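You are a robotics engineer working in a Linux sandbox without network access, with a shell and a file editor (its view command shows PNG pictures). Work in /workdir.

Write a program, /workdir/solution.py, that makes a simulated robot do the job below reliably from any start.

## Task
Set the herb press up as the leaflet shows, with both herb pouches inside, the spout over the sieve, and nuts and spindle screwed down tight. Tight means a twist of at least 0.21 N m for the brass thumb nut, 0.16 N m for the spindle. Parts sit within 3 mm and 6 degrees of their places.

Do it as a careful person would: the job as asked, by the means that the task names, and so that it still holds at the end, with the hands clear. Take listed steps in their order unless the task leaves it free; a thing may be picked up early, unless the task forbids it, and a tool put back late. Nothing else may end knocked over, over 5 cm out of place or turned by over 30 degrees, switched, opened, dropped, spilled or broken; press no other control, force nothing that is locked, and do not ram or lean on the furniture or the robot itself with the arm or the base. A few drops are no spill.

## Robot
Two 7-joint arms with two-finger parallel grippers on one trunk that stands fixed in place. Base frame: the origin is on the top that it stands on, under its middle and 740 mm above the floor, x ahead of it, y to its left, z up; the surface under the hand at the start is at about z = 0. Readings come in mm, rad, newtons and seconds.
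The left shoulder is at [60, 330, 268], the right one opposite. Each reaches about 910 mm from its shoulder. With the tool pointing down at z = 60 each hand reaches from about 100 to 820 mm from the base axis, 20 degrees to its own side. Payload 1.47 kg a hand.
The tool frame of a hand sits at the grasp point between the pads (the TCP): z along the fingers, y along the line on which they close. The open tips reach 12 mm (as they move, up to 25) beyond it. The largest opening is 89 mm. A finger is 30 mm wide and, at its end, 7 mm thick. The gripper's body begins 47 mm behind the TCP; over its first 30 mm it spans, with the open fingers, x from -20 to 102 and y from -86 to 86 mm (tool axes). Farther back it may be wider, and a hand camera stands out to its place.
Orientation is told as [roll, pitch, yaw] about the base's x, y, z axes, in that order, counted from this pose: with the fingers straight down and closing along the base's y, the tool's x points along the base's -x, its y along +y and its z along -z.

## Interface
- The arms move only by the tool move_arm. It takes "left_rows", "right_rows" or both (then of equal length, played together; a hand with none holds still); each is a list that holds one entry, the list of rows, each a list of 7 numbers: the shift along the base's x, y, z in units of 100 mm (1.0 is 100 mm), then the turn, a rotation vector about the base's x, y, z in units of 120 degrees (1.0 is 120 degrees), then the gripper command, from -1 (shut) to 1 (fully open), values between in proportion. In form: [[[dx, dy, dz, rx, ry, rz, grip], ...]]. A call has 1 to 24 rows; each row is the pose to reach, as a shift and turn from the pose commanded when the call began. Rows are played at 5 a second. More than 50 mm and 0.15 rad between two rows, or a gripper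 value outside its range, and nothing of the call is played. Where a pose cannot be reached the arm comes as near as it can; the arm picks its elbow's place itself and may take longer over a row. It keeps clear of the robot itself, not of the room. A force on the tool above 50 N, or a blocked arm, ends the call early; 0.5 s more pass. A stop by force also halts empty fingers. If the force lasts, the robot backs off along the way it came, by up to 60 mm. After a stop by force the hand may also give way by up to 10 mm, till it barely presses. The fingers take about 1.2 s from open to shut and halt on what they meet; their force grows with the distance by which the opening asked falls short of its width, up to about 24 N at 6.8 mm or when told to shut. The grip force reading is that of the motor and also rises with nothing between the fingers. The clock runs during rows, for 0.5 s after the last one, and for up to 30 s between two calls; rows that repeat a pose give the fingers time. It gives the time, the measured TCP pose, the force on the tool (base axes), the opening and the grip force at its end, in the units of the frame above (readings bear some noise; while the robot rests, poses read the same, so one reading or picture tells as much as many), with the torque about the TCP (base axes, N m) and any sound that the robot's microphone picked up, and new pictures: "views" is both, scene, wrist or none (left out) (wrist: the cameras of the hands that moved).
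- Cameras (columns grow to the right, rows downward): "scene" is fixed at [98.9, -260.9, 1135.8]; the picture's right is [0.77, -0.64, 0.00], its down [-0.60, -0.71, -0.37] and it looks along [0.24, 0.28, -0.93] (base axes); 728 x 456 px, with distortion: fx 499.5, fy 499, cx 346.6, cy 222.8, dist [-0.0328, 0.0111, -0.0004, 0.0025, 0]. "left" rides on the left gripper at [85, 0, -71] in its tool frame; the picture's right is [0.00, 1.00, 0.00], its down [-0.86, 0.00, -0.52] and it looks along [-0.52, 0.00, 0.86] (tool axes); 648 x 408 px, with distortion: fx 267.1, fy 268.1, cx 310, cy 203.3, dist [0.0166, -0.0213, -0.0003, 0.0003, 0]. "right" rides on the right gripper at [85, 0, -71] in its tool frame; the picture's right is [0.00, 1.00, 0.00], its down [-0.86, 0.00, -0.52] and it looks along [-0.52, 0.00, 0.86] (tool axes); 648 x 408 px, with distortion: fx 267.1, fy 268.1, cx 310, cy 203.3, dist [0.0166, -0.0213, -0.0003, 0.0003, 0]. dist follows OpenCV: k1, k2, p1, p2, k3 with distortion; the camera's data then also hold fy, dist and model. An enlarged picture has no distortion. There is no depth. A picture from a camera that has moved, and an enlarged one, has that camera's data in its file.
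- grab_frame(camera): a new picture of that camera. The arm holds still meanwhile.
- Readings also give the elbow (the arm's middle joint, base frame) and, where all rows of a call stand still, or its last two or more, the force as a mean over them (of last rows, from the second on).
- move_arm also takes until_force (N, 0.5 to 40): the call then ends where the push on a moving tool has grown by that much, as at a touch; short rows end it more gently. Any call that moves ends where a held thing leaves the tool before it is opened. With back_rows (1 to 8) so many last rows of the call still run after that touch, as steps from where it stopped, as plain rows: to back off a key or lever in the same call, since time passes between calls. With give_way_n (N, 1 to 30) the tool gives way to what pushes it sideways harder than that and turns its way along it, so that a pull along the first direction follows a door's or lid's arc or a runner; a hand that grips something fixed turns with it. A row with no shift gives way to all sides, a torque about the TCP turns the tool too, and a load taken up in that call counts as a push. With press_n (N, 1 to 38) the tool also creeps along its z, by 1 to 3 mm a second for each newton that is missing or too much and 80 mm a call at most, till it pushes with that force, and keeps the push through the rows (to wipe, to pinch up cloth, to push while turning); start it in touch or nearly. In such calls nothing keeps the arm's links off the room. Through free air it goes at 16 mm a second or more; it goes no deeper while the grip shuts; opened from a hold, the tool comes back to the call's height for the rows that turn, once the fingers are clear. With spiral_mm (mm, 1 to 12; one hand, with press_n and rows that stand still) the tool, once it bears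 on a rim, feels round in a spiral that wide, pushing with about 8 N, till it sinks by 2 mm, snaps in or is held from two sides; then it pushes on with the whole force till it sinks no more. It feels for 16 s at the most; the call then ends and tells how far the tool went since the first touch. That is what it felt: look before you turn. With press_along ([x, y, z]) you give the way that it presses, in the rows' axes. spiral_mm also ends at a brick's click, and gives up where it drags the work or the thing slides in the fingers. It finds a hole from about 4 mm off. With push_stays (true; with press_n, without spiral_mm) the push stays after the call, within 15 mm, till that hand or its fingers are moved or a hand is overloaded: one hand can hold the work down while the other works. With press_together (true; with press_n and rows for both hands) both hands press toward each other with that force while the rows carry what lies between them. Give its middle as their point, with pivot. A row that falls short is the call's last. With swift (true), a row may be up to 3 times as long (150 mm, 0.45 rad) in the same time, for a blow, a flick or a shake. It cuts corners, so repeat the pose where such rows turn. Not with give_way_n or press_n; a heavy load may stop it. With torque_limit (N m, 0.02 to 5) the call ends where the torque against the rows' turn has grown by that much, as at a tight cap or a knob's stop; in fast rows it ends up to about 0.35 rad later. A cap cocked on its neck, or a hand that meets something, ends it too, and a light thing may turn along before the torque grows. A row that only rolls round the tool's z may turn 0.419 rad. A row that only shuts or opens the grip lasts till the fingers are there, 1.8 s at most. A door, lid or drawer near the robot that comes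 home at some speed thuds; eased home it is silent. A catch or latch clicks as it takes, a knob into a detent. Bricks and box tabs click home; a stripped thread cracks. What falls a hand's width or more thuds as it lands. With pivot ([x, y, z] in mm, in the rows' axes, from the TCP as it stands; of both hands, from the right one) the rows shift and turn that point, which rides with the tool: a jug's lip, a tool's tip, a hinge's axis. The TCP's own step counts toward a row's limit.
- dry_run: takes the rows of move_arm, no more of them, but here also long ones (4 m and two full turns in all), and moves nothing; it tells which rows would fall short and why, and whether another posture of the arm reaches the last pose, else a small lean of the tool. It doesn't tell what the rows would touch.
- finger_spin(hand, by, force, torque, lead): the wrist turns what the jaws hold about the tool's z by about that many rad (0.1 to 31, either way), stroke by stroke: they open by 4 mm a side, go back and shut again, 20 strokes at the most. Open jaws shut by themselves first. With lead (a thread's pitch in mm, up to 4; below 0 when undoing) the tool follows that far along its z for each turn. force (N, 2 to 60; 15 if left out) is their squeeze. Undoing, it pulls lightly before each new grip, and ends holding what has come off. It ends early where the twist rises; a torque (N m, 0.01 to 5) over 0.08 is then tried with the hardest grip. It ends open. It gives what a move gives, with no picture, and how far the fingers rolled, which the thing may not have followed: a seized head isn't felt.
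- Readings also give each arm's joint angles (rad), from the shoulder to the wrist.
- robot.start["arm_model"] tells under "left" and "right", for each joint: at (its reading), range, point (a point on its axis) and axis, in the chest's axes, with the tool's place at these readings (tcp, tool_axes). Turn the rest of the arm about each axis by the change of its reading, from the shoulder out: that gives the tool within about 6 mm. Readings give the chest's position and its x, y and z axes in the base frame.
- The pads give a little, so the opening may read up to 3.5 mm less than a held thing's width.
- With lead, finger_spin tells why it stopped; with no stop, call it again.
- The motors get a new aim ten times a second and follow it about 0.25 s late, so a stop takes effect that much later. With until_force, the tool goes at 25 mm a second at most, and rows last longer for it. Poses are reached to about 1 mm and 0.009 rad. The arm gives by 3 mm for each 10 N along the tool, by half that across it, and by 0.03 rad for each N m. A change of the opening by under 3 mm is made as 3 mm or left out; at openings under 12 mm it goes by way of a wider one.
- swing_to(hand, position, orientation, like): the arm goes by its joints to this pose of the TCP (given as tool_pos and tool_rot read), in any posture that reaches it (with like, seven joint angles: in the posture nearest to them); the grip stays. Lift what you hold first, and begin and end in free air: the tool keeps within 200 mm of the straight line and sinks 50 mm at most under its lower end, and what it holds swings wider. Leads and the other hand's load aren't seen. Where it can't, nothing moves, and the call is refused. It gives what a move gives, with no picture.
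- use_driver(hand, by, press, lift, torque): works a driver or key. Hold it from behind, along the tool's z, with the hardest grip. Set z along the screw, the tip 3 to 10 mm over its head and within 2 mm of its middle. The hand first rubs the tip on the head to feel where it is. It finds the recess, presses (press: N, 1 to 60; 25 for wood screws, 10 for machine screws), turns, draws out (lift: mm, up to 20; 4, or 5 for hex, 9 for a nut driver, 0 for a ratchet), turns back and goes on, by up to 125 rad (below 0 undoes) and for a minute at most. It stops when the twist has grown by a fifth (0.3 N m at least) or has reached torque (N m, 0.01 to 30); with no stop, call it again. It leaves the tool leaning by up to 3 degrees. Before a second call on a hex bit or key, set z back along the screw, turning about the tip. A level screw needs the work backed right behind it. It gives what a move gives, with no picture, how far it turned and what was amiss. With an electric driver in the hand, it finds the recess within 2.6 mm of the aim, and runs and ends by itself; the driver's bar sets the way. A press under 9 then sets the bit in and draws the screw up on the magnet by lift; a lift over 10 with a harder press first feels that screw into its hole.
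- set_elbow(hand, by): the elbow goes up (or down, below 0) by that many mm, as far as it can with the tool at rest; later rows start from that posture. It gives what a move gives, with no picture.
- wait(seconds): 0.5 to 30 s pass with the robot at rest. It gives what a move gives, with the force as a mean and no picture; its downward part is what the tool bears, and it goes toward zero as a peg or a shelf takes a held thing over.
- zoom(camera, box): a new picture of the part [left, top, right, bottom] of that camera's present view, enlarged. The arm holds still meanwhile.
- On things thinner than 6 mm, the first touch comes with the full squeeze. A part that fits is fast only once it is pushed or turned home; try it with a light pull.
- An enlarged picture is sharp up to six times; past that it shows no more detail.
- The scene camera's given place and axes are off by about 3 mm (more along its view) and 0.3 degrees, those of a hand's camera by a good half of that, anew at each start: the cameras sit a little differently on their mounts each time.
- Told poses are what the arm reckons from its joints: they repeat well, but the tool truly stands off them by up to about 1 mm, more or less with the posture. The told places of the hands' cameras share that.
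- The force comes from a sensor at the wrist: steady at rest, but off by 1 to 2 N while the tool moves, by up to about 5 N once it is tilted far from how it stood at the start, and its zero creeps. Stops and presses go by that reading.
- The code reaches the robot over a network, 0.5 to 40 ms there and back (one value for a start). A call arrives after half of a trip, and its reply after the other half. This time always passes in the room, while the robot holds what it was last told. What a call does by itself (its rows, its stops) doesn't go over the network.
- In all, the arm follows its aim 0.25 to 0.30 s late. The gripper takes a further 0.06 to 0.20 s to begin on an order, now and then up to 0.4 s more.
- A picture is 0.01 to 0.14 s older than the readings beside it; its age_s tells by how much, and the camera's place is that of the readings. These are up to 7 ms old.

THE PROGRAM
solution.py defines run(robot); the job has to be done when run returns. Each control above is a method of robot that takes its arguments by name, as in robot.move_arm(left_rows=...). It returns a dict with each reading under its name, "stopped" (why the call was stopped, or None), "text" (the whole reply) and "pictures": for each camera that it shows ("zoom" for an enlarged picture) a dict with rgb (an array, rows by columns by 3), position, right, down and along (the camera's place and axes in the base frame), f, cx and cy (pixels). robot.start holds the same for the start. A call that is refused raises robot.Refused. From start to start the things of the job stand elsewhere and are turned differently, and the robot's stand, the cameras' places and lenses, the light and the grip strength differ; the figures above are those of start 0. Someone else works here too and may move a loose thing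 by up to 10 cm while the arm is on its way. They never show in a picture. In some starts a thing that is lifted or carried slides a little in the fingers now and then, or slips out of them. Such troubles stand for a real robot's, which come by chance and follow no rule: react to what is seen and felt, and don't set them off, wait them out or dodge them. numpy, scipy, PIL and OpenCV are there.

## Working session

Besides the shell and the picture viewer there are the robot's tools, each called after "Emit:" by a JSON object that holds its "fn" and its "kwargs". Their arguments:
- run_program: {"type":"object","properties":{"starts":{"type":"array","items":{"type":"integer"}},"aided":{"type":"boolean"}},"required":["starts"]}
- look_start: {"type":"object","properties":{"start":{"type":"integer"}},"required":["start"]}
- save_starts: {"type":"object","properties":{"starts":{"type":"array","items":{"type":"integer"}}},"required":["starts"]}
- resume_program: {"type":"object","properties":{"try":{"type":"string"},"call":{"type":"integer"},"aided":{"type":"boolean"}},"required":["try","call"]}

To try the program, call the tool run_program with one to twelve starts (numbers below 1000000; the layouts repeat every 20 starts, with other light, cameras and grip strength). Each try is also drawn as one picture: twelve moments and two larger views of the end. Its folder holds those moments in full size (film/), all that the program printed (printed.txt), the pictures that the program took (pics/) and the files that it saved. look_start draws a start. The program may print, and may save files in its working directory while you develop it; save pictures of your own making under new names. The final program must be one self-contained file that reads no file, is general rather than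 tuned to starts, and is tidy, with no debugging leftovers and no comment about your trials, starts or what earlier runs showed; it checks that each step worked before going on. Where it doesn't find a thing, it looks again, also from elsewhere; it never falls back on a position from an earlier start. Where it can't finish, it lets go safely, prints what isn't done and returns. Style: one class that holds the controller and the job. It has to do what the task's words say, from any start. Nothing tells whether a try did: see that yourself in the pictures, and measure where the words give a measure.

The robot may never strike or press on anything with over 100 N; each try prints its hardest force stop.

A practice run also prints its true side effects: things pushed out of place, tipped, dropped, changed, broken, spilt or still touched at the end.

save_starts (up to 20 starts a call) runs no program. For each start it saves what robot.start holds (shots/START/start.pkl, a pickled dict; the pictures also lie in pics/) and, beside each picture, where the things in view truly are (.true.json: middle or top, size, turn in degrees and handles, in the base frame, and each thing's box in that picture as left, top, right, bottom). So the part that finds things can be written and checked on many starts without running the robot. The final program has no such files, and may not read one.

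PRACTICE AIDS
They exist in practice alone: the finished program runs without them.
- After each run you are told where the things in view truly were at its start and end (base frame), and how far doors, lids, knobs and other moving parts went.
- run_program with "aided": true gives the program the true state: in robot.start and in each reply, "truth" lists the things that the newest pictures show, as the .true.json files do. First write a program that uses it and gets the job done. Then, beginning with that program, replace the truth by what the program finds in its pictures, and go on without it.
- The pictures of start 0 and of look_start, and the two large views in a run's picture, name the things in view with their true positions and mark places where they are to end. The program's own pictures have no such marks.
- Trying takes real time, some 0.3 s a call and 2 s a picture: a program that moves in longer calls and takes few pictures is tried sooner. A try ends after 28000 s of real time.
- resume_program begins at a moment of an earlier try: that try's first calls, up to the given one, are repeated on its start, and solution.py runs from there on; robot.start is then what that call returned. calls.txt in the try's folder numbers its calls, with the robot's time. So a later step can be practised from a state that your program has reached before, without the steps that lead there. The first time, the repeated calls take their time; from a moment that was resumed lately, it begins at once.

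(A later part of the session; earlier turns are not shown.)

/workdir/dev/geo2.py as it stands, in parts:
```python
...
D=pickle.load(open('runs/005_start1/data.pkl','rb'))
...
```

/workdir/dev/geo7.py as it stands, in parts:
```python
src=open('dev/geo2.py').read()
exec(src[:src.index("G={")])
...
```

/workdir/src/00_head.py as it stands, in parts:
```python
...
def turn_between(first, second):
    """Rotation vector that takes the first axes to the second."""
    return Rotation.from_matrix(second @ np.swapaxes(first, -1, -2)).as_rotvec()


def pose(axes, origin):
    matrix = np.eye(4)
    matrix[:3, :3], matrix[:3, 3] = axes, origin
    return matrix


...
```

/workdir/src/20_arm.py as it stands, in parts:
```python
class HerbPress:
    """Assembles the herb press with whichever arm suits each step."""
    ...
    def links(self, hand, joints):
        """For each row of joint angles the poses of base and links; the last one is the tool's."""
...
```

```bash
cd /workdir; cat > dev/geo8.py <<'E'
src=open('dev/geo2.py').read()
exec(src[:src.index("G={")]);exec(open('src/20_arm.py').read())
P=HerbPress(Rec(start=pickle.load(open('shots/1/start.pkl','rb'))))
C=pose(np.array([[0,1,0],[-0.8561,0,-0.5168],[-0.5168,0,0.8561]]).T,[85,0,-70.4])
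for d in D[::2]:
    q=np.radians(np.round(np.degrees(d['q']),1));F=P.links(d['hand'],q[None])[0,8];Tc=d['s'].told@np.linalg.inv(C)
    print(d['hand'][0],np.degrees(d['q']-q).std().round(3),'tool-fk',d['tool'][:3,3]-F[:3,3],turn_between(F[:3,:3],d['tool'][:3,:3])*1000,'cam-fk',Tc[:3,3]-F[:3,3],turn_between(F[:3,:3],Tc[:3,:3])*1000)
E
python3 dev/geo8.py
```

```text
r 0.016 tool-fk [ 0.27 -0.17 -0.43] [-0.11 -0.89 -0.25] cam-fk [ 0.17 -0.01 -0.44] [-1.28  0.82  0.3 ]
r 0.017 tool-fk [-0.17  0.04 -0.5 ] [-1.14  0.64  0.37] cam-fk [-0.26  0.38 -0.36] [-1.2   1.03  2.56]
r 0.019 tool-fk [-0.05  0.1  -0.42] [0.32 0.03 0.67] cam-fk [-0.44  0.01 -0.59] [-0.5   0.98  2.14]
r 0.014 tool-fk [ 0.28  0.   -0.25] [-0.77 -0.34  2.14] cam-fk [ 0.25  0.43 -0.29] [-1.51  0.11  3.1 ]
r 0.019 tool-fk [-0.36  0.03 -0.74] [-1.73  1.05  0.8 ] cam-fk [-0.47  0.05 -0.95] [-2.41  1.28  2.24]
r 0.02 tool-fk [-0.06 -0.07 -0.5 ] [ 1.05 -0.63 -0.88] cam-fk [-0.38  0.02 -0.52] [ 1.01  1.38 -0.19]
l 0.018 tool-fk [-0.11  0.37 -0.1 ] [-0.18 -1.25 -1.13] cam-fk [0.03 0.77 0.12] [0.47 0.23 0.46]
l 0.015 tool-fk [ 0.1  -0.07  0.07] [ 0.21 -1.21  0.55] cam-fk [0.51 0.13 0.15] [-0.99  0.03  2.29]
l 0.011 tool-fk [-0.32  0.16 -0.62] [ 1.64 -0.37 -2.21] cam-fk [-0.3   0.5  -0.41] [0.77 1.39 0.22]
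l 0.016 tool-fk [-0.08 -0.1  -0.46] [-0.58  1.09  0.92] cam-fk [ 0.34  0.36 -0.25] [-1.1   1.59  2.23]
l 0.016 tool-fk [-0.05 -0.01 -0.54] [ 0.46  0.02 -0.01] cam-fk [ 0.07  0.43 -0.35] [0.14 0.84 1.03]
l 0.017 tool-fk [-0.03 -0.14 -0.36] [-0.93  1.35 -0.66] cam-fk [ 0.16  0.24 -0.25] [-0.57  0.84  0.24]
l 0.011 tool-fk [-0.26 -0.36 -0.21] [-1.64 -0.51 -0.01] cam-fk [-0.03 -0.18  0.  ] [-1.22  0.43  1.37]
l 0.012 tool-fk [ 0.13  0.19 -0.08] [ 0.16 -0.1   0.55] cam-fk [0.49 0.68 0.11] [-1.32  0.81  2.09]
l 0.017 tool-fk [ 0.25  0.57 -0.23] [-0.46 -0.31  0.08] cam-fk [0.65 1.03 0.17] [-0.85  0.46  1.62]
l 0.015 tool-fk [ 0.09 -0.34  0.61] [-0.52 -1.91 -0.13] cam-fk [0.5  0.1  0.65] [-1.26 -0.11  1.17]
l 0.014 tool-fk [-0.51 -0.29 -0.59] [-1.16  1.95  0.06] cam-fk [-0.4  -0.02 -0.53] [0.03 1.76 1.11]
l 0.02 tool-fk [-0.19 -0.52 -0.06] [ 0.73  0.11 -0.33] cam-fk [0.4  0.05 0.07] [-0.19  0.67  0.67]
```

```bash
cd /workdir; ls; ls src dev runs; cat src/00_head.py
```

```text
dev
pics
runs
shots
solution.py
src
start0
dev:
a.png
b.png
base0.py
c.png
d.png
geo.py
geo1.py
geo2.py
geo3.py
geo4.py
geo5.py
geo6.py
geo7.py
geo8.py
lay.py
ml.pkl
mont.py
mr.pkl
ovl.py
room.py
sc0.png
sc12.png
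sc16.png
sc4.png
sc8.png
tail_common.py
tri.py

runs:
002_start5
003_start5
004_start19
005_start1

src:
00_head.py
20_arm.py
import itertools
from types import SimpleNamespace as Rec

import cv2
import numpy as np
from scipy import ndimage
from scipy.spatial.transform import Rotation

HANDS = ("left", "right")
OTHER = {"left": "right", "right": "left"}
UP = np.array([0.0, 0.0, 1.0])
DOWNWARD = np.diag([-1.0, 1.0, -1.0])       # tool axes at roll = pitch = yaw = 0
FULL_OPENING = 89.0

# Balls that cover the right arm with all joints at zero: link, x, y, z from the shoulder, radius.
# The left arm is its mirror image.
ARM_BALLS = np.array([
    (0, 0, 0, -230, 62), (0, 0, 0, -160, 52), (1, 0, 0, -80, 52), (1, 0, 15, 0, 60),
    (2, 0, 85, 0, 60), (2, 0, 85, 60, 54), (2, 0, 55, 125, 58), (2, 0, 0, 150, 54), (2, 0, 0, 195, 50),
    (3, 25, 0, 245, 52), (3, 52, 5, 293, 60), (4, 52, -85, 293, 56), (4, 25, -85, 345, 50),
    (4, -10, -50, 400, 56), (4, -25, 0, 420, 52), (4, -25, 0, 470, 47), (5, -25, -15, 520, 48),
    (5, -25, -55, 575, 44), (5, -25, -60, 635, 46), (6, -25, 0, 635, 50), (6, -101, 0, 625, 50),
    (6, -101, 0, 690, 42)], float)
ARM_MARGIN = 14.0


def turn(vector):
    """Rotation matrix of a rotation vector."""
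    return Rotation.from_rotvec(vector).as_matrix()


def yawed(angle):
    return turn(UP * angle)


def turn_between(first, second):
    """Rotation vector that takes the first axes to the second."""
    return Rotation.from_matrix(second @ np.swapaxes(first, -1, -2)).as_rotvec()


def pose(axes, origin):
    matrix = np.eye(4)
    matrix[:3, :3], matrix[:3, 3] = axes, origin
    return matrix


def shifted(matrix, shift):
    return pose(matrix[:3, :3], matrix[:3, 3] + shift)


def apply(matrix, points):
    return np.asarray(points, float) @ matrix[:3, :3].T + matrix[:3, 3]


def box(xs, ys, zs, frame=np.eye(4)):
    spans = np.array([xs, ys, zs], float)
    return Rec(round=False, frame=frame @ pose(np.eye(3), spans.mean(1)), half=np.ptp(spans, axis=1) / 2)


def cylinder(x, y, radius, zs, frame=np.eye(4)):
    solid = box((x - radius, x + radius), (y - radius, y + radius), zs, frame)
    solid.round = True
    return solid


def distance_to(solid, points):
    """Signed distance of points from a box or cylinder."""
    local = np.abs((points - solid.frame[:3, 3]) @ solid.frame[:3, :3])
    x, y, z = local[..., 0], local[..., 1], local[..., 2] - solid.half[2]
    if solid.round:
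        x = np.hypot(x, y) - solid.half[0]
        return np.hypot(np.maximum(x, 0), np.maximum(z, 0)) + np.minimum(np.maximum(x, z), 0)
    x, y = x - solid.half[0], y - solid.half[1]
    outside = np.sqrt(np.maximum(x, 0) ** 2 + np.maximum(y, 0) ** 2 + np.maximum(z, 0) ** 2)
    return outside + np.minimum(np.maximum(np.maximum(x, y), z), 0)


def surface_points(solid, step):
    """Points on the edges and faces of a solid, about step apart."""
    ticks = [np.linspace(-h, h, int(np.ceil(2 * h / step)) + 1) for h in solid.half]
    if solid.round:
        angles = np.linspace(0, 2 * np.pi, max(8, 3 * len(ticks[0])), endpoint=False)
        points = np.array([(solid.half[0] * np.cos(a), solid.half[0] * np.sin(a), z)
                           for a in angles for z in ticks[2]])
    else:
        points = np.array(list(itertools.product(*ticks)))
        points = points[np.isclose(np.abs(points), solid.half).any(1)]
    return apply(solid.frame, points)


def tip_reach(opening):
    """How far the finger tips stand beyond the TCP: they swing on 55 mm links."""
    return np.sqrt(55.0 ** 2 - (opening / 2 - 9) ** 2) - 30.0


def hand_solids(opening):
    """The hand in tool axes; the two finger ends come first."""
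    inner, tip = opening / 2, tip_reach(opening)
    layers = [(15, inner, inner + 7, tip - 12, tip), (15, inner, inner + 14, tip - 45, tip - 12),
              (19, inner / 2, inner + 26, -60, tip - 45), (10, 40, inner / 2 + 64, -88, -42)]
    fingers = [box((-x, x), (side * y0, side * y1), (z0, z1)) for x, y0, y1, z0, z1 in layers for side in (1, -1)]
    return fingers + [box((-21, 21), (-54, 54), (-78, -47)), box((-32, 32), (-52, 52), (-150, -78)),
                      cylinder(0, 0, 42, (-180, -120)), box((-62, -30), (-19, 19), (-126, -90)),
                      box((74, 114), (-17, 17), (-104, -62)), box((30, 80), (-8, 8), (-140, -90))]
```

```bash
cd /workdir; cat src/20_arm.py; cat dev/tail_common.py
```

```text
class HerbPress:
    """Assembles the herb press with whichever arm suits each step."""

    def __init__(self, robot):
        self.robot = robot
        self.reading = robot.start
        self.chains = {hand: self.zero_chain(hand) for hand in HANDS}
        self.grip = {hand: 1.0 for hand in HANDS}
        self.mount = {hand: np.eye(4) for hand in HANDS}
        self.load = {hand: None for hand in HANDS}
        self.solids = {"mast": [cylinder(-5, 0, 48, (0, 90)), box((-110, 78), (-26, 26), (70, 125)),
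                                cylinder(0, 0, 24, (0, 640), pose(turn([0, -0.253, 0]), [-6, 0, 110])),
                                box((-210, -50), (-90, 90), (690, 900))]}
        self.rng = np.random.default_rng(0)

    # ------------------------------------------------------------------ arm model

    def zero_chain(self, hand):
        """The arm's joint axes, tool and covering balls with all joints at zero."""
        model = self.robot.start["arm_model"][hand]
        points = np.array(model["point"], float) + self.robot.start["chest position"]
        axes = np.array(model["axis"], float)
        axes /= np.linalg.norm(axes, axis=1, keepdims=True)
        tool = pose(Rotation.from_matrix(np.array(model["tool_axes"]).T).as_matrix(),
                    np.add(model["tcp"], self.robot.start["chest position"]))
        for i, angle in enumerate(model["at"]):
            back = turn(-angle * axes[i])
            undo = pose(back, points[i] - back @ points[i])
            points[i:], axes[i:], tool = apply(undo, points[i:]), axes[i:] @ back.T, undo @ tool
        mirror = [1, -1 if hand == "left" else 1, 1]
        return Rec(points=points, axes=axes, tool=tool, limits=np.array(model["range"], float),
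                   balls=points[0] + ARM_BALLS[:, 1:4] * mirror)

    def links(self, hand, joints):
        """For each row of joint angles the poses of base and links; the last one is the tool's."""
        chain = self.chains[hand]
        poses = np.tile(np.eye(4), (len(joints), 9, 1, 1))
        for i in range(7):
            step = np.tile(np.eye(4), (len(joints), 1, 1))
            step[:, :3, :3] = turn(joints[:, i:i + 1] * chain.axes[i])
            step[:, :3, 3] = chain.points[i] - step[:, :3, :3] @ chain.points[i]
            poses[:, i + 1] = poses[:, i] @ step
        poses[:, 8] = poses[:, 7] @ chain.tool
        return poses

    def solve(self, hand, targets, seeds, keep_swivel=True):
        """Joint angles for tool poses, and which of them are reached well inside the joints' ranges."""
        chain, joints = self.chains[hand], np.array(seeds, float)
        for _ in range(30):
            poses = self.links(hand, joints)
            error = np.hstack([(targets[:, :3, 3] - poses[:, 8, :3, 3]) / 300,
                               turn_between(poses[:, 8, :3, :3], targets[:, :3, :3])])
            reached = np.abs(error).max(1) < 3e-4
            if reached.all():
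                break
            axes = np.einsum("nkij,kj->nki", poses[:, :7, :3, :3], chain.axes)
            points = np.einsum("nkij,kj->nki", poses[:, :7, :3, :3], chain.points) + poses[:, :7, :3, 3]
            rates = np.concatenate([np.cross(axes, poses[:, 8:, :3, 3] - points) / 300, axes], 2)
            if keep_swivel:
                rates[:, 2] = 0
            normal = np.swapaxes(rates, 1, 2) @ rates + 1e-3 * np.eye(6)
            step = (rates @ np.linalg.solve(normal, error[..., None]))[..., 0]
            joints += step / np.maximum(1, np.abs(step).max(1, keepdims=True) / 0.5)
        joints = (joints + np.pi) % (2 * np.pi) - np.pi
        inside = ((joints > chain.limits[:, 0] + 0.12) & (joints < chain.limits[:, 1] - 0.12)).all(1)
        return joints, reached & inside & (joints[:, 3] > 0.62)

    def postures(self, hand, targets, swivels):
        """Elbow-up postures for each tool pose and each angle of the upper arm's roll joint."""
        chain = self.chains[hand]
        targets = np.repeat(targets, len(swivels), 0)
        wrist = targets[:, :3, 3] - 247 * targets[:, :3, 2] - chain.points[0]
        bearing = np.arctan2(wrist[:, 1], wrist[:, 0])
        heading = np.arctan2(-targets[:, 0, 1], targets[:, 1, 1])
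        seeds = np.tile([0, -0.2, 0, 2.0, 0, 1.3, 0], (len(targets), 1))
        seeds[:, 2] = np.tile(swivels, len(targets) // len(swivels))
        seeds[:, 0] = bearing * chain.axes[0, 2] - seeds[:, 2]
        seeds[:, 6] = (bearing - heading) * chain.axes[0, 2] - np.pi
        return self.solve(hand, targets, seeds)

    def ball_centres(self, hand, poses):
        links = poses[:, ARM_BALLS[:, 0].astype(int)]
        return np.einsum("nkij,kj->nki", links[..., :3, :3], self.chains[hand].balls) + links[..., :3, 3]

    def clearance(self, hand, joints, opening, load=None, ignore=(), other=None):
        """For each row of joint angles, how far arm, hand and load stay from all that is known."""
        poses = self.links(hand, joints)
        balls, radii = self.ball_centres(hand, poses), ARM_BALLS[:, 4] + ARM_MARGIN
        shapes = [surface_points(solid, 11 if i < 4 else 24) for i, solid in enumerate(hand_solids(opening))]
        tips = sum(map(len, shapes[:4]))
        local = np.vstack(shapes + [surface_points(solid, 14) for solid in load or []])
        points = local @ np.swapaxes(poses[:, 8, :3, :3], 1, 2) + poses[:, 8:, :3, 3]
        least = np.minimum((balls[:, 4:, 2] - radii[4:]).min(1),
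                           points[:, tips if "bench" in ignore else 0:, 2].min(1))
        for name, solids in self.solids.items():
            for solid in solids if name not in ignore else []:
                least = np.minimum(least, (distance_to(solid, balls[:, 4:]) - radii[4:]).min(1))
                near = distance_to(solid, poses[:, 8, :3, 3]) < 230
                least[near] = np.minimum(least[near], distance_to(solid, points[near]).min(1))
        sparse = points[:, ::4]
        own = np.linalg.norm(sparse[:, :, None] - balls[:, None, :9], axis=3) - radii[:9]
        wrist = np.linalg.norm(balls[:, 17:, None] - balls[:, None, :7], axis=3) - radii[17:, None] - ARM_BALLS[:7, 4]
        still = self.links(OTHER[hand], np.array([self.joints(OTHER[hand]) if other is None else other]))
        centres = np.vstack([self.ball_centres(OTHER[hand], still)[0],
                             apply(still[0, 8], [(0, 0, -90), (0, 0, -20), (85, 0, -85)])])
        sizes = np.concatenate([ARM_BALLS[:, 4], [90, 70, 40]]) + ARM_MARGIN
        arms = np.linalg.norm(balls[:, :, None] - centres, axis=3) - radii[:, None] - sizes
        hands = np.linalg.norm(sparse[:, :, None] - centres, axis=3) - sizes
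        return np.min([least] + [gaps.min((1, 2)) for gaps in (own, wrist, arms, hands)], axis=0)

    # ------------------------------------------------------------------ motion

    def call(self, name, **arguments):
        reply = getattr(self.robot, name)(**arguments)
        if "t" in reply and "left_tool_pos" in reply:
            self.reading = reply
        return reply

    def joints(self, hand):
        return np.array(self.reading[hand + "_joint angles"], float)

    def tool(self, hand):
        axes = Rotation.from_euler("xyz", self.reading[hand + "_tool_rot"]).as_matrix() @ DOWNWARD
        return pose(axes, self.reading[hand + "_tool_pos"])

    def opening(self, hand):
        return self.reading[hand + "_grip_width"]

    def force(self, hand):
        return np.array(self.reading[hand + "_ft_force"], float)

    def play(self, hand, steps, **options):
        """Play (shift in mm, rotation vector) steps from the present pose with the present grip."""
        rows = [[*map(float, np.divide(shift, 100)), *map(float, np.divide(spin, 2 * np.pi / 3)), self.grip[hand]]
                for shift, spin in steps]
        return self.call("move_arm", **{hand + "_rows": [rows]}, **options)

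    def nudge(self, hand, shift, spin=(0, 0, 0), step=30.0, settle=0, **options):
        """Move the tool along a straight line, at most step mm a row."""
        shift, spin = np.asarray(shift, float), np.asarray(spin, float)
        count = int(np.ceil(max(np.linalg.norm(shift) / step, np.linalg.norm(spin) / 0.12, 1)))
        count = min(count, 24 - settle)
        shares = [(k + 1) / count for k in range(count)] + [1.0] * settle
        return self.play(hand, [(shift * share, spin * share) for share in shares], **options)

    def glide(self, hand, target, **options):
        now = self.tool(hand)
        return self.nudge(hand, target[:3, 3] - now[:3, 3], turn_between(now[:3, :3], target[:3, :3]), **options)

    def set_opening(self, hand, opening):
        self.grip[hand] = float(np.clip(2 * opening / FULL_OPENING - 1, -1, 1))
        return self.nudge(hand, (0, 0, 0))

    def way_is_clear(self, hand, start, end, margin):
        """Whether the straight way in joint space keeps the margin; near its ends it may be as tight as they are."""
        ends = self.links(hand, np.array([start, end]))[:, 8, :3, 3]
        count = int(max(np.abs(end - start).max() / 0.06, np.linalg.norm(ends[1] - ends[0]) / 15)) + 3
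        shares = np.linspace(0, 1, count)
        gaps = self.clearance(hand, start + shares[:, None] * (end - start), self.opening(hand), self.load[hand])
        steps = np.arange(count)
        needed = np.minimum(margin, np.minimum(gaps[0] + 2 * steps, gaps[-1] + 2 * steps[::-1]) - 2)
        return (gaps >= needed).all()

    def find_way(self, hand, goal, margin=16.0):
        """Joint-space waypoints to the goal: straight, else over the top, else by a detour."""
        start = self.joints(hand)
        if self.way_is_clear(hand, start, goal, margin):
            return [goal]
        ends = self.links(hand, np.array([start, goal]))[:, 8]
        for detours in (0, 40):
            for height in (180, 220, 260, 300, 350, 400):
                raised = ends.copy()
                raised[:, 2, 3] = np.maximum(raised[:, 2, 3], height)
                (first, last), valid = self.solve(hand, raised, [start, goal])
                first, last = (first if valid[0] else start), (last if valid[1] else goal)
                if not (self.way_is_clear(hand, start, first, margin) and self.way_is_clear(hand, last, goal, margin)):
                    continue
                vias = (first + last) / 2 + self.rng.normal(size=(detours + 1, 7)) * [.4, .4, .4, .4, .2, .3, .3]
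                vias[0] = (first + last) / 2
                limits = self.chains[hand].limits
                vias = np.clip(vias, limits[:, 0] + 0.1, limits[:, 1] - 0.1)
                vias = vias[self.clearance(hand, vias, self.opening(hand), self.load[hand]) > margin]
                for via in sorted(vias, key=lambda q: np.abs(2 * q - first - last).sum())[:8]:
                    if self.way_is_clear(hand, first, via, margin) and self.way_is_clear(hand, via, last, margin):
                        return [first, via, last, goal] if detours else [first, last, goal]
        raise RuntimeError(f"the {hand} arm finds no clear way")

    def travel(self, hand, goal):
        """Swing to a posture along a checked way. False if the robot stopped on the way."""
        for waypoint in self.find_way(hand, goal):
            start = self.joints(hand)
            change = np.abs(waypoint - start)
            count = int(np.ceil(max(change[:6].max() / 0.7, change[6] / 3.0))) if change.max() > 0.01 else 0
            for k in range(count):
                joints = start + (waypoint - start) * (k + 1) / count
                tool = self.links(hand, joints[None])[0, 8]
                angles = Rotation.from_matrix(tool[:3, :3] @ DOWNWARD).as_euler("xyz")
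                reply = self.call("swing_to", hand=hand, position=tool[:3, 3].tolist(),
                                  orientation=angles.tolist(), like=joints.tolist())
                if reply["stopped"]:
                    return False
        return True



# ---- dev only
import time, pickle, json
np.set_printoptions(precision=2, suppress=True, linewidth=170)
T0=time.time()
def dump(name,obj): pickle.dump(obj,open(name+'.pkl','wb'))
def truth_room(self):
    T={t['name']:t for t in self.robot.start['truth']}
    c=T['press frame']['centre']; F=pose(np.eye(3),[c[0]+17.3,c[1],0])
    self.solids['press']=[box((-100,65),(-88,88),(0,12),F),cylinder(0,0,52,(0,68),F),cylinder(0,70,9,(0,190),F),cylinder(0,-70,9,(0,190),F)]
    self.solids['room']=[box((360,900),(-2000,2000),(0,2000),F),box((-2000,2000),(595,1200),(0,2000),F),box((150,350),(-510,0),(0,270),F),box((-125,130),(-800,-480),(0,160),F)]
    return F
```

```bash
cd /workdir; cat dev/geo.py; cat dev/lay.py; cat dev/mont.py; cat shots/0/pics/000_scene.true.json | head -c 5000
```

```text
import sys,pickle,time
exec(open('src/00_head.py').read())
np.set_printoptions(precision=2,suppress=True,linewidth=170)
def delta(x): return pose(turn(np.asarray(x[3:6])/100),x[:3])
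def mkshot(p):
    ax=Rotation.from_matrix(np.array([p['right'],p['down'],p['along']]).T).as_matrix()
    img=cv2.GaussianBlur(np.log(p['rgb'].astype(np.float32)+25),(0,0),0.9)
    return Rec(told=pose(ax,p['position']),f=p['f'],c=np.array([p['cx'],p['cy']]),img=img,rgb=p['rgb'])
def pix(s,cam,X):
    L=(X-cam[:3,3])@cam[:3,:3]; return L[:,:2]/L[:,2:]*s.f+s.c
def ring(r,z,x=0,y=0,n=60):
    a=np.linspace(0,2*np.pi,n,endpoint=False); P=np.stack([x+r*np.cos(a),y+r*np.sin(a),z+0*a],1)
    return np.stack([P,P+0.1*np.stack([-np.sin(a),np.cos(a),0*a],1)])
def seg(a,b,n=20):
    a,b=np.array(a,float),np.array(b,float);P=a+(b-a)*np.linspace(.1,.9,n)[:,None]
    return np.stack([P,P+0.1*(b-a)/np.linalg.norm(b-a)])
def edges(s,u,t,reach):
    d=t-u;d/=np.linalg.norm(d,axis=1,keepdims=True);n=np.stack([d[:,1],-d[:,0]],1)
    k=np.arange(-reach-1.5,reach+1.6,0.5)
    prof=0
    for o in(-1.5,0,1.5):
        g=(u[:,None]+k[:,None]*n[:,None]+o*d[:,None]).astype(np.float32)
        prof=prof+cv2.remap(s.img,g[...,0],g[...,1],cv2.INTER_LINEAR,borderMode=cv2.BORDER_REPLICATE)/3
    G=np.linalg.norm(prof[:,2:]-prof[:,:-2],axis=2);k=k[1:-1]
    pk=(G[:,1:-1]>=G[:,:-2])&(G[:,1:-1]>G[:,2:])
    sc=np.where(pk,np.minimum(G[:,1:-1],0.08)*np.exp(-.5*(k[1:-1]/(reach*.6))**2),0)
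    i=sc.argmax(1)+1;r=np.arange(len(u));a,b,c=G[r,i-1],G[r,i],G[r,i+1]
    off=k[i]+0.25*(a-c)/np.minimum(a-2*b+c,-1e-9)
    ok=(sc.max(1)>0)&(b>0.02)&(u>3).all(1)&(u<np.array(s.img.shape[1::-1])-3).all(1)
    return u+np.where(ok,off,0)[:,None]*n,n,ok
def bundle(shots,model,x,sig,reaches,cams):
    x=np.array(x,float);x0=x.copy();sig=np.array(sig,float)
    for reach in reaches:
        E=model(x);obs=[edges(s,pix(s,cams(x,s),e[0]),pix(s,cams(x,s),e[1]),reach) for s,e in zip(shots,E)]
        def res(x):
            E=model(x);return np.concatenate([((pix(s,cams(x,s),e[0])-o[0])*o[1]).sum(1)[o[2]] for s,e,o in zip(shots,E,obs)])
        r=res(x);J=np.stack([(res(x+1e-3*np.eye(len(x))[i])-r)/1e-3 for i in range(len(x))],1)
        dx=np.zeros(len(x))
        for it in range(8):
            w=1/(1+((r+J@dx)/max(.4,reach/6))**2)**2/4
            H=J.T@(J*w[:,None])+np.diag(1/sig**2)
            dx=-np.linalg.solve(H,J.T@(w*r)+(x-x0)/sig**2)
        x+=dx
    r=res(x);return x,np.sqrt(np.diag(np.linalg.inv(H))),np.median(np.abs(r)),(np.abs(r)<1).sum()/sum(len(e[0]) for e in E)
def draw(s,cam,P,k=1):
    im=cv2.resize(s.rgb[:,:,::-1],None,fx=k,fy=k,interpolation=cv2.INTER_CUBIC)
    for u in pix(s,cam,P): cv2.circle(im,tuple(np.round(((u+.5)*k-.5)*16).astype(int)),12,(255,0,255),-1,cv2.LINE_AA,4)
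    return im
def sheet(ims,cols,out,w=600):
    ims=[cv2.resize(i,(w,int(w*.63)),interpolation=cv2.INTER_AREA) for i in ims]
    while len(ims)%cols: ims.append(ims[0]*0)
    cv2.imwrite(out,np.vstack([np.hstack(ims[i:i+cols]) for i in range(0,len(ims),cols)]))
import json,pickle,cv2,numpy as np
for i in range(20):
    th={}
    s=pickle.load(open(f'shots/{i}/start.pkl','rb'))
    print('---',i,s['left_tool_pos'],s['right_tool_pos'],s['left_tool_rot'],s['right_tool_rot'],s['pictures']['scene']['position'],s['pictures']['scene']['along'],s['pictures']['scene']['f'],s['pictures']['left']['f'], s['chest position'])
    for t in json.load(open(f'shots/{i}/pics/000_scene.true.json'))['things']:
        print('   ',t['name'],t['centre'],t['size'],t['yaw'],t['tilt'])
ims=[pickle.load(open(f'shots/{i}/start.pkl','rb'))['pictures']['scene']['rgb'] for i in range(20)]
for k in range(0,20,4):
    m=np.vstack([np.hstack(ims[k:k+2]),np.hstack(ims[k+2:k+4])])
    cv2.imwrite(f'dev/sc{k}.png',m[:,:,::-1])
import sys,cv2,numpy as np,glob,os
# usage: mont.py out cols width [r] files...
out,cols,w=sys.argv[1],int(sys.argv[2]),int(sys.argv[3]); fs=sys.argv[4:]
r=fs[0]=='r'
if r: fs=fs[1:]
ims=[]
for f in fs:
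    im=cv2.imread(f)
    if r: im=im[::-1,::-1].copy()
    im=cv2.resize(im,(w,int(im.shape[0]*w/im.shape[1])),interpolation=cv2.INTER_AREA if w<im.shape[1] else cv2.INTER_CUBIC)
    cv2.putText(im,'/'.join(f.split('/')[-2:])[:-4],(3,12),0,0.42,(0,255,255),1); ims.append(im)
h=max(i.shape[0] for i in ims)
ims=[np.pad(i,((0,h-i.shape[0]),(0,0),(0,0))) for i in ims]
while len(ims)%cols: ims.append(ims[0]*0)
cv2.imwrite(out,np.vstack([np.hstack(ims[i:i+cols]) for i in range(0,len(ims),cols)]))
{"time_s": 0.0, "things": [{"name": "white beaker", "centre": [112.0, 159.0, 18.0], "size": [44.0, 44.0, 36.0], "yaw": -20.0, "tilt": 0, "foot_top_z": [0.0, 36.0], "box": [227, 256, 248, 278]}, {"name": "red sieve", "centre": [225.0, 249.0, 11.0], "size": [47.0, 47.0, 21.0], "yaw": 23.0, "tilt": 0, "foot_top_z": [0.0, 21.0], "box": [244, 202, 264, 221]}, {"name": "drip pan", "centre": [423.0, 173.0, 12.0], "size": [92.0, 123.0, 24.0], "yaw": 94.0, "tilt": 0, "foot_top_z": [0.0, 24.0], "box": [314, 171, 355, 209]}, {"name": "drain disc", "centre": [538.0, 318.0, 5.0], "size": [49.0, 49.0, 9.0], "yaw": 109.0, "tilt": 0, "foot_top_z": [0.0, 9.0], "box": [326, 115, 345, 133]}, {"name": "perforated sleeve", "centre": [607.0, 117.0, 31.0], "size": [58.0, 58.0, 62.0], "yaw": -89.0, "tilt": 0, "foot_top_z": [0.0, 62.0], "box": [395, 140, 421, 172]}, {"name": "herb pouch", "centre": [401.0, 357.0, 10.0], "size": [47.0, 46.0, 20.0], "yaw": 32.0, "tilt": 0, "foot_top_z": [0.0, 20.0], "box": [276, 133, 294, 152]}, {"name": "herb pouch", "centre": [533.0, 46.0, 10.0], "size": [47.0, 46.0, 20.0], "yaw": -164.0, "tilt": 0, "foot_top_z": [0.0, 20.0], "box": [395, 187, 414, 207]}, {"name": "white plunger", "centre": [89.0, -164.0, 18.0], "size": [50.0, 50.0, 36.0], "yaw": 125.0, "tilt": 0, "foot_top_z":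 [0.0, 36.0], "box": [304, 374, 328, 398]}, {"name": "green crossbar", "centre": [363.0, -290.0, 8.0], "size": [170.0, 28.0, 16.0], "yaw": 53.0, "tilt": 0, "foot_top_z": [0.0, 16.0]}, {"name": "brass thumb nut", "centre": [486.0, -245.0, 38.0], "size": [30.0, 30.0, 16.0], "yaw": 90.0, "tilt": 0, "foot_top_z": [30.0, 46.0]}, {"name": "brass thumb nut", "centre": [486.0, -295.0, 38.0], "size": [30.0, 30.0, 16.0], "yaw": 90.0, "tilt": 0, "foot_top_z": [30.0, 46.0], "box": [487, 305, 502, 319]}, {"name": "spindle", "centre": [500.0, -27.0, 23.0], "size": [52.0, 45.0, 88.0], "yaw": -57.0, "tilt": 90, "foot_top_z": [0.0, 45.0], "box": [401, 208, 419, 236]}, {"name": "press frame", "centre": [369.0, -60.0, 95.0], "size": [176.0, 165.0, 190.0], "yaw": -90.0, "tilt": 0, "foot_top_z": [0.0, 190.0], "box": [331, 211, 426, 321]}, {"name": "press leaflet", "centre": [637.0, -318.0, 133.0], "size": [420.0, 193.0, 265.0], "yaw": -92.0, "tilt": 0, "foot_top_z": [0.0, 265.0], "box": [453, 149, 705, 382]}]}
```

```bash
cd /workdir; ls start0/pics runs/005_start1 runs/005_start1/pics | head -120; cat solution.py | tail -80
```

```text
runs/005_start1:
calls.txt
data.pkl
film
film.png
pics
printed.txt
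solution.py

runs/005_start1/pics:
000_left.json
000_left.png
000_right.json
000_right.png
000_scene.json
000_scene.png
053_zoom.json
053_zoom.png
056_zoom.json
056_zoom.png
061_zoom.json
061_zoom.png
065_zoom.json
065_zoom.png
069_zoom.json
069_zoom.png
077_zoom.json
077_zoom.png
080_zoom.json
080_zoom.png
083_zoom.json
083_zoom.png
087_zoom.json
087_zoom.png
090_zoom.json
090_zoom.png
094_zoom.json
094_zoom.png
103_zoom.json
103_zoom.png
106_zoom.json
106_zoom.png
110_zoom.json
110_zoom.png
113_zoom.json
113_zoom.png
118_zoom.json
118_zoom.png
122_zoom.json
122_zoom.png
125_zoom.json
125_zoom.png
129_zoom.json
129_zoom.png
137_zoom.json
137_zoom.png
141_zoom.json
141_zoom.png
145_zoom.json
145_zoom.png
148_zoom.json
148_zoom.png
153_zoom.json
153_zoom.png
158_zoom.json
158_zoom.png
164_zoom.json
164_zoom.png
167_zoom.json
167_zoom.png
172_zoom.json
172_zoom.png
176_zoom.json
176_zoom.png
181_zoom.json
181_zoom.png
188_zoom.json
188_zoom.png
192_zoom.json
192_zoom.png
196_zoom.json
196_zoom.png
199_zoom.json
199_zoom.png
202_zoom.json
202_zoom.png

start0/pics:
000_left.json
000_left.png
000_right.json
000_right.png
000_scene.json
000_scene.png
            change = np.abs(waypoint - start)
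            count = int(np.ceil(max(change[:6].max() / 0.7, change[6] / 3.0))) if change.max() > 0.01 else 0
            for k in range(count):
                joints = start + (waypoint - start) * (k + 1) / count
                tool = self.links(hand, joints[None])[0, 8]
                angles = Rotation.from_matrix(tool[:3, :3] @ DOWNWARD).as_euler("xyz")
                reply = self.call("swing_to", hand=hand, position=tool[:3, 3].tolist(),
                                  orientation=angles.tolist(), like=joints.tolist())
                if reply["stopped"]:
                    return False
        return True



# ---- dev only
import time, pickle, json
np.set_printoptions(precision=2, suppress=True, linewidth=170)
T0=time.time()
def dump(name,obj): pickle.dump(obj,open(name+'.pkl','wb'))
def truth_room(self):
    T={t['name']:t for t in self.robot.start['truth']}
    c=T['press frame']['centre']; F=pose(np.eye(3),[c[0]+17.3,c[1],0])
    self.solids['press']=[box((-100,65),(-88,88),(0,12),F),cylinder(0,0,52,(0,68),F),cylinder(0,70,9,(0,190),F),cylinder(0,-70,9,(0,190),F)]
    self.solids['room']=[box((360,900),(-2000,2000),(0,2000),F),box((-2000,2000),(595,1200),(0,2000),F),box((150,350),(-510,0),(0,270),F),box((-125,130),(-800,-480),(0,160),F)]
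    return F
CAM=pose(np.array([[0,1,0],[-0.856,0,-0.5169],[-0.5169,0,0.856]]).T,[85,0,-71])
def run(robot):
    self=HerbPress(robot); F=truth_room(self)
    def go(h,T):
        q,ok=self.postures(h,T[None],[0,.5,-.5])
        c=self.clearance(h,q,self.opening(h)); ok&=c>8
        if not ok.any(): print('no posture',h,T[:3,3]); return False
        q=q[ok][0]
        try: r=self.travel(h,q)
        except Exception as e: print('EXC',e); return False
        if not r: print(self.reading['text'])
        print('go',h,self.reading['t'],round(time.time()-T0),self.tool(h)[:3,3]-T[:3,3],self.joints(h)-q)
        return True
    data=[]
    def view(h,name,X,rad,dist,pitch,yaw):
        R=yawed(yaw)@turn([0,pitch,0])@DOWNWARD
        T=pose(R,np.array(X)-dist*R@CAM[:3,2]-R@CAM[:3,3])
        if not go(h,T): return
        self.call('wait',seconds=0.5)
        k=max(34,rad*267/dist)
        p=self.call('zoom',camera=h,box=[int(310-k*1.588),int(203-k),int(310+k*1.588),int(203+k)])['pictures']['zoom']
        data.append(dict(name=name,X=X,hand=h,pic=p,tool=self.tool(h),q=self.joints(h)))
    go('left',pose(DOWNWARD,[380,330,380]))
    h='right'
    go(h,pose(DOWNWARD,[330,-430,80]))
    for w in (89,70,58,47,30,10,0):
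        self.set_opening(h,w)
        self.glide(h,pose(DOWNWARD,[330,-430,tip_reach(w)+6]))
        a=self.tool(h)[:3,3];f0=self.force(h)
        r=self.nudge(h,[0,0,-12],step=1,until_force=3)
        print('touch',w,self.opening(h),tip_reach(w),a,self.tool(h)[:3,3],f0,self.force(h),r['stopped'],r['t'])
        self.nudge(h,[0,0,20])
    print(r['text'])
    self.set_opening(h,89)
    for d in ([0,0,100],[.3,0,0],[.3,0,0],[0,.3,0],[0,.3,0],[-.5,-.5,0],[1,0,0],[60,60,0]):
        q0=self.joints(h);T=self.tool(h)
        self.nudge(h,d); q,_=self.solve(h,shifted(T,d)[None],[q0],False)
        print('nudge',d,self.tool(h)[:3,3]-T[:3,3],turn_between(T[:3,:3],self.tool(h)[:3,:3])*100,self.joints(h),q[0])
    for k in range(2):
        self.play(h,[((0,0,0),(0,0,-0.41*(i+1))) for i in range(6)]);print('roll',self.reading['t'],self.tool(h)[:3,3],self.joints(h))
    for yaw in (0,-1.5,3.1,1.6):
        view(h,'frame',apply(F,[-15,0,90]),115,400,0.15,yaw)
    view(h,'frame',apply(F,[-15,0,90]),115,400,-0.3,-0.3)
    view(h,'frame',apply(F,[-15,0,90]),115,400,-0.3,1.2)
    for t in robot.start['truth']:
        if t['name'] in('press frame','press leaflet') or t['centre'][1]>-60: continue
        for yaw in (0,-1.5,3.1,1.6): view(h,t['name'],t['centre'],max(t['size'])*.62+10,260,0,yaw)
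    go('right',pose(DOWNWARD,[380,-330,380]))
    h='left'
    for yaw in (0,1.5,3.1,-1.6):
        view(h,'frame',apply(F,[-15,0,90]),115,400,0.15,yaw)
    for t in robot.start['truth']:
        if t['name'] in('press frame','press leaflet') or t['centre'][1]<=-60: continue
        for yaw in (0,1.5,3.1,-1.6): view(h,t['name'],t['centre'],max(t['size'])*.62+5,240,0,yaw)
    dump('data',data)
```

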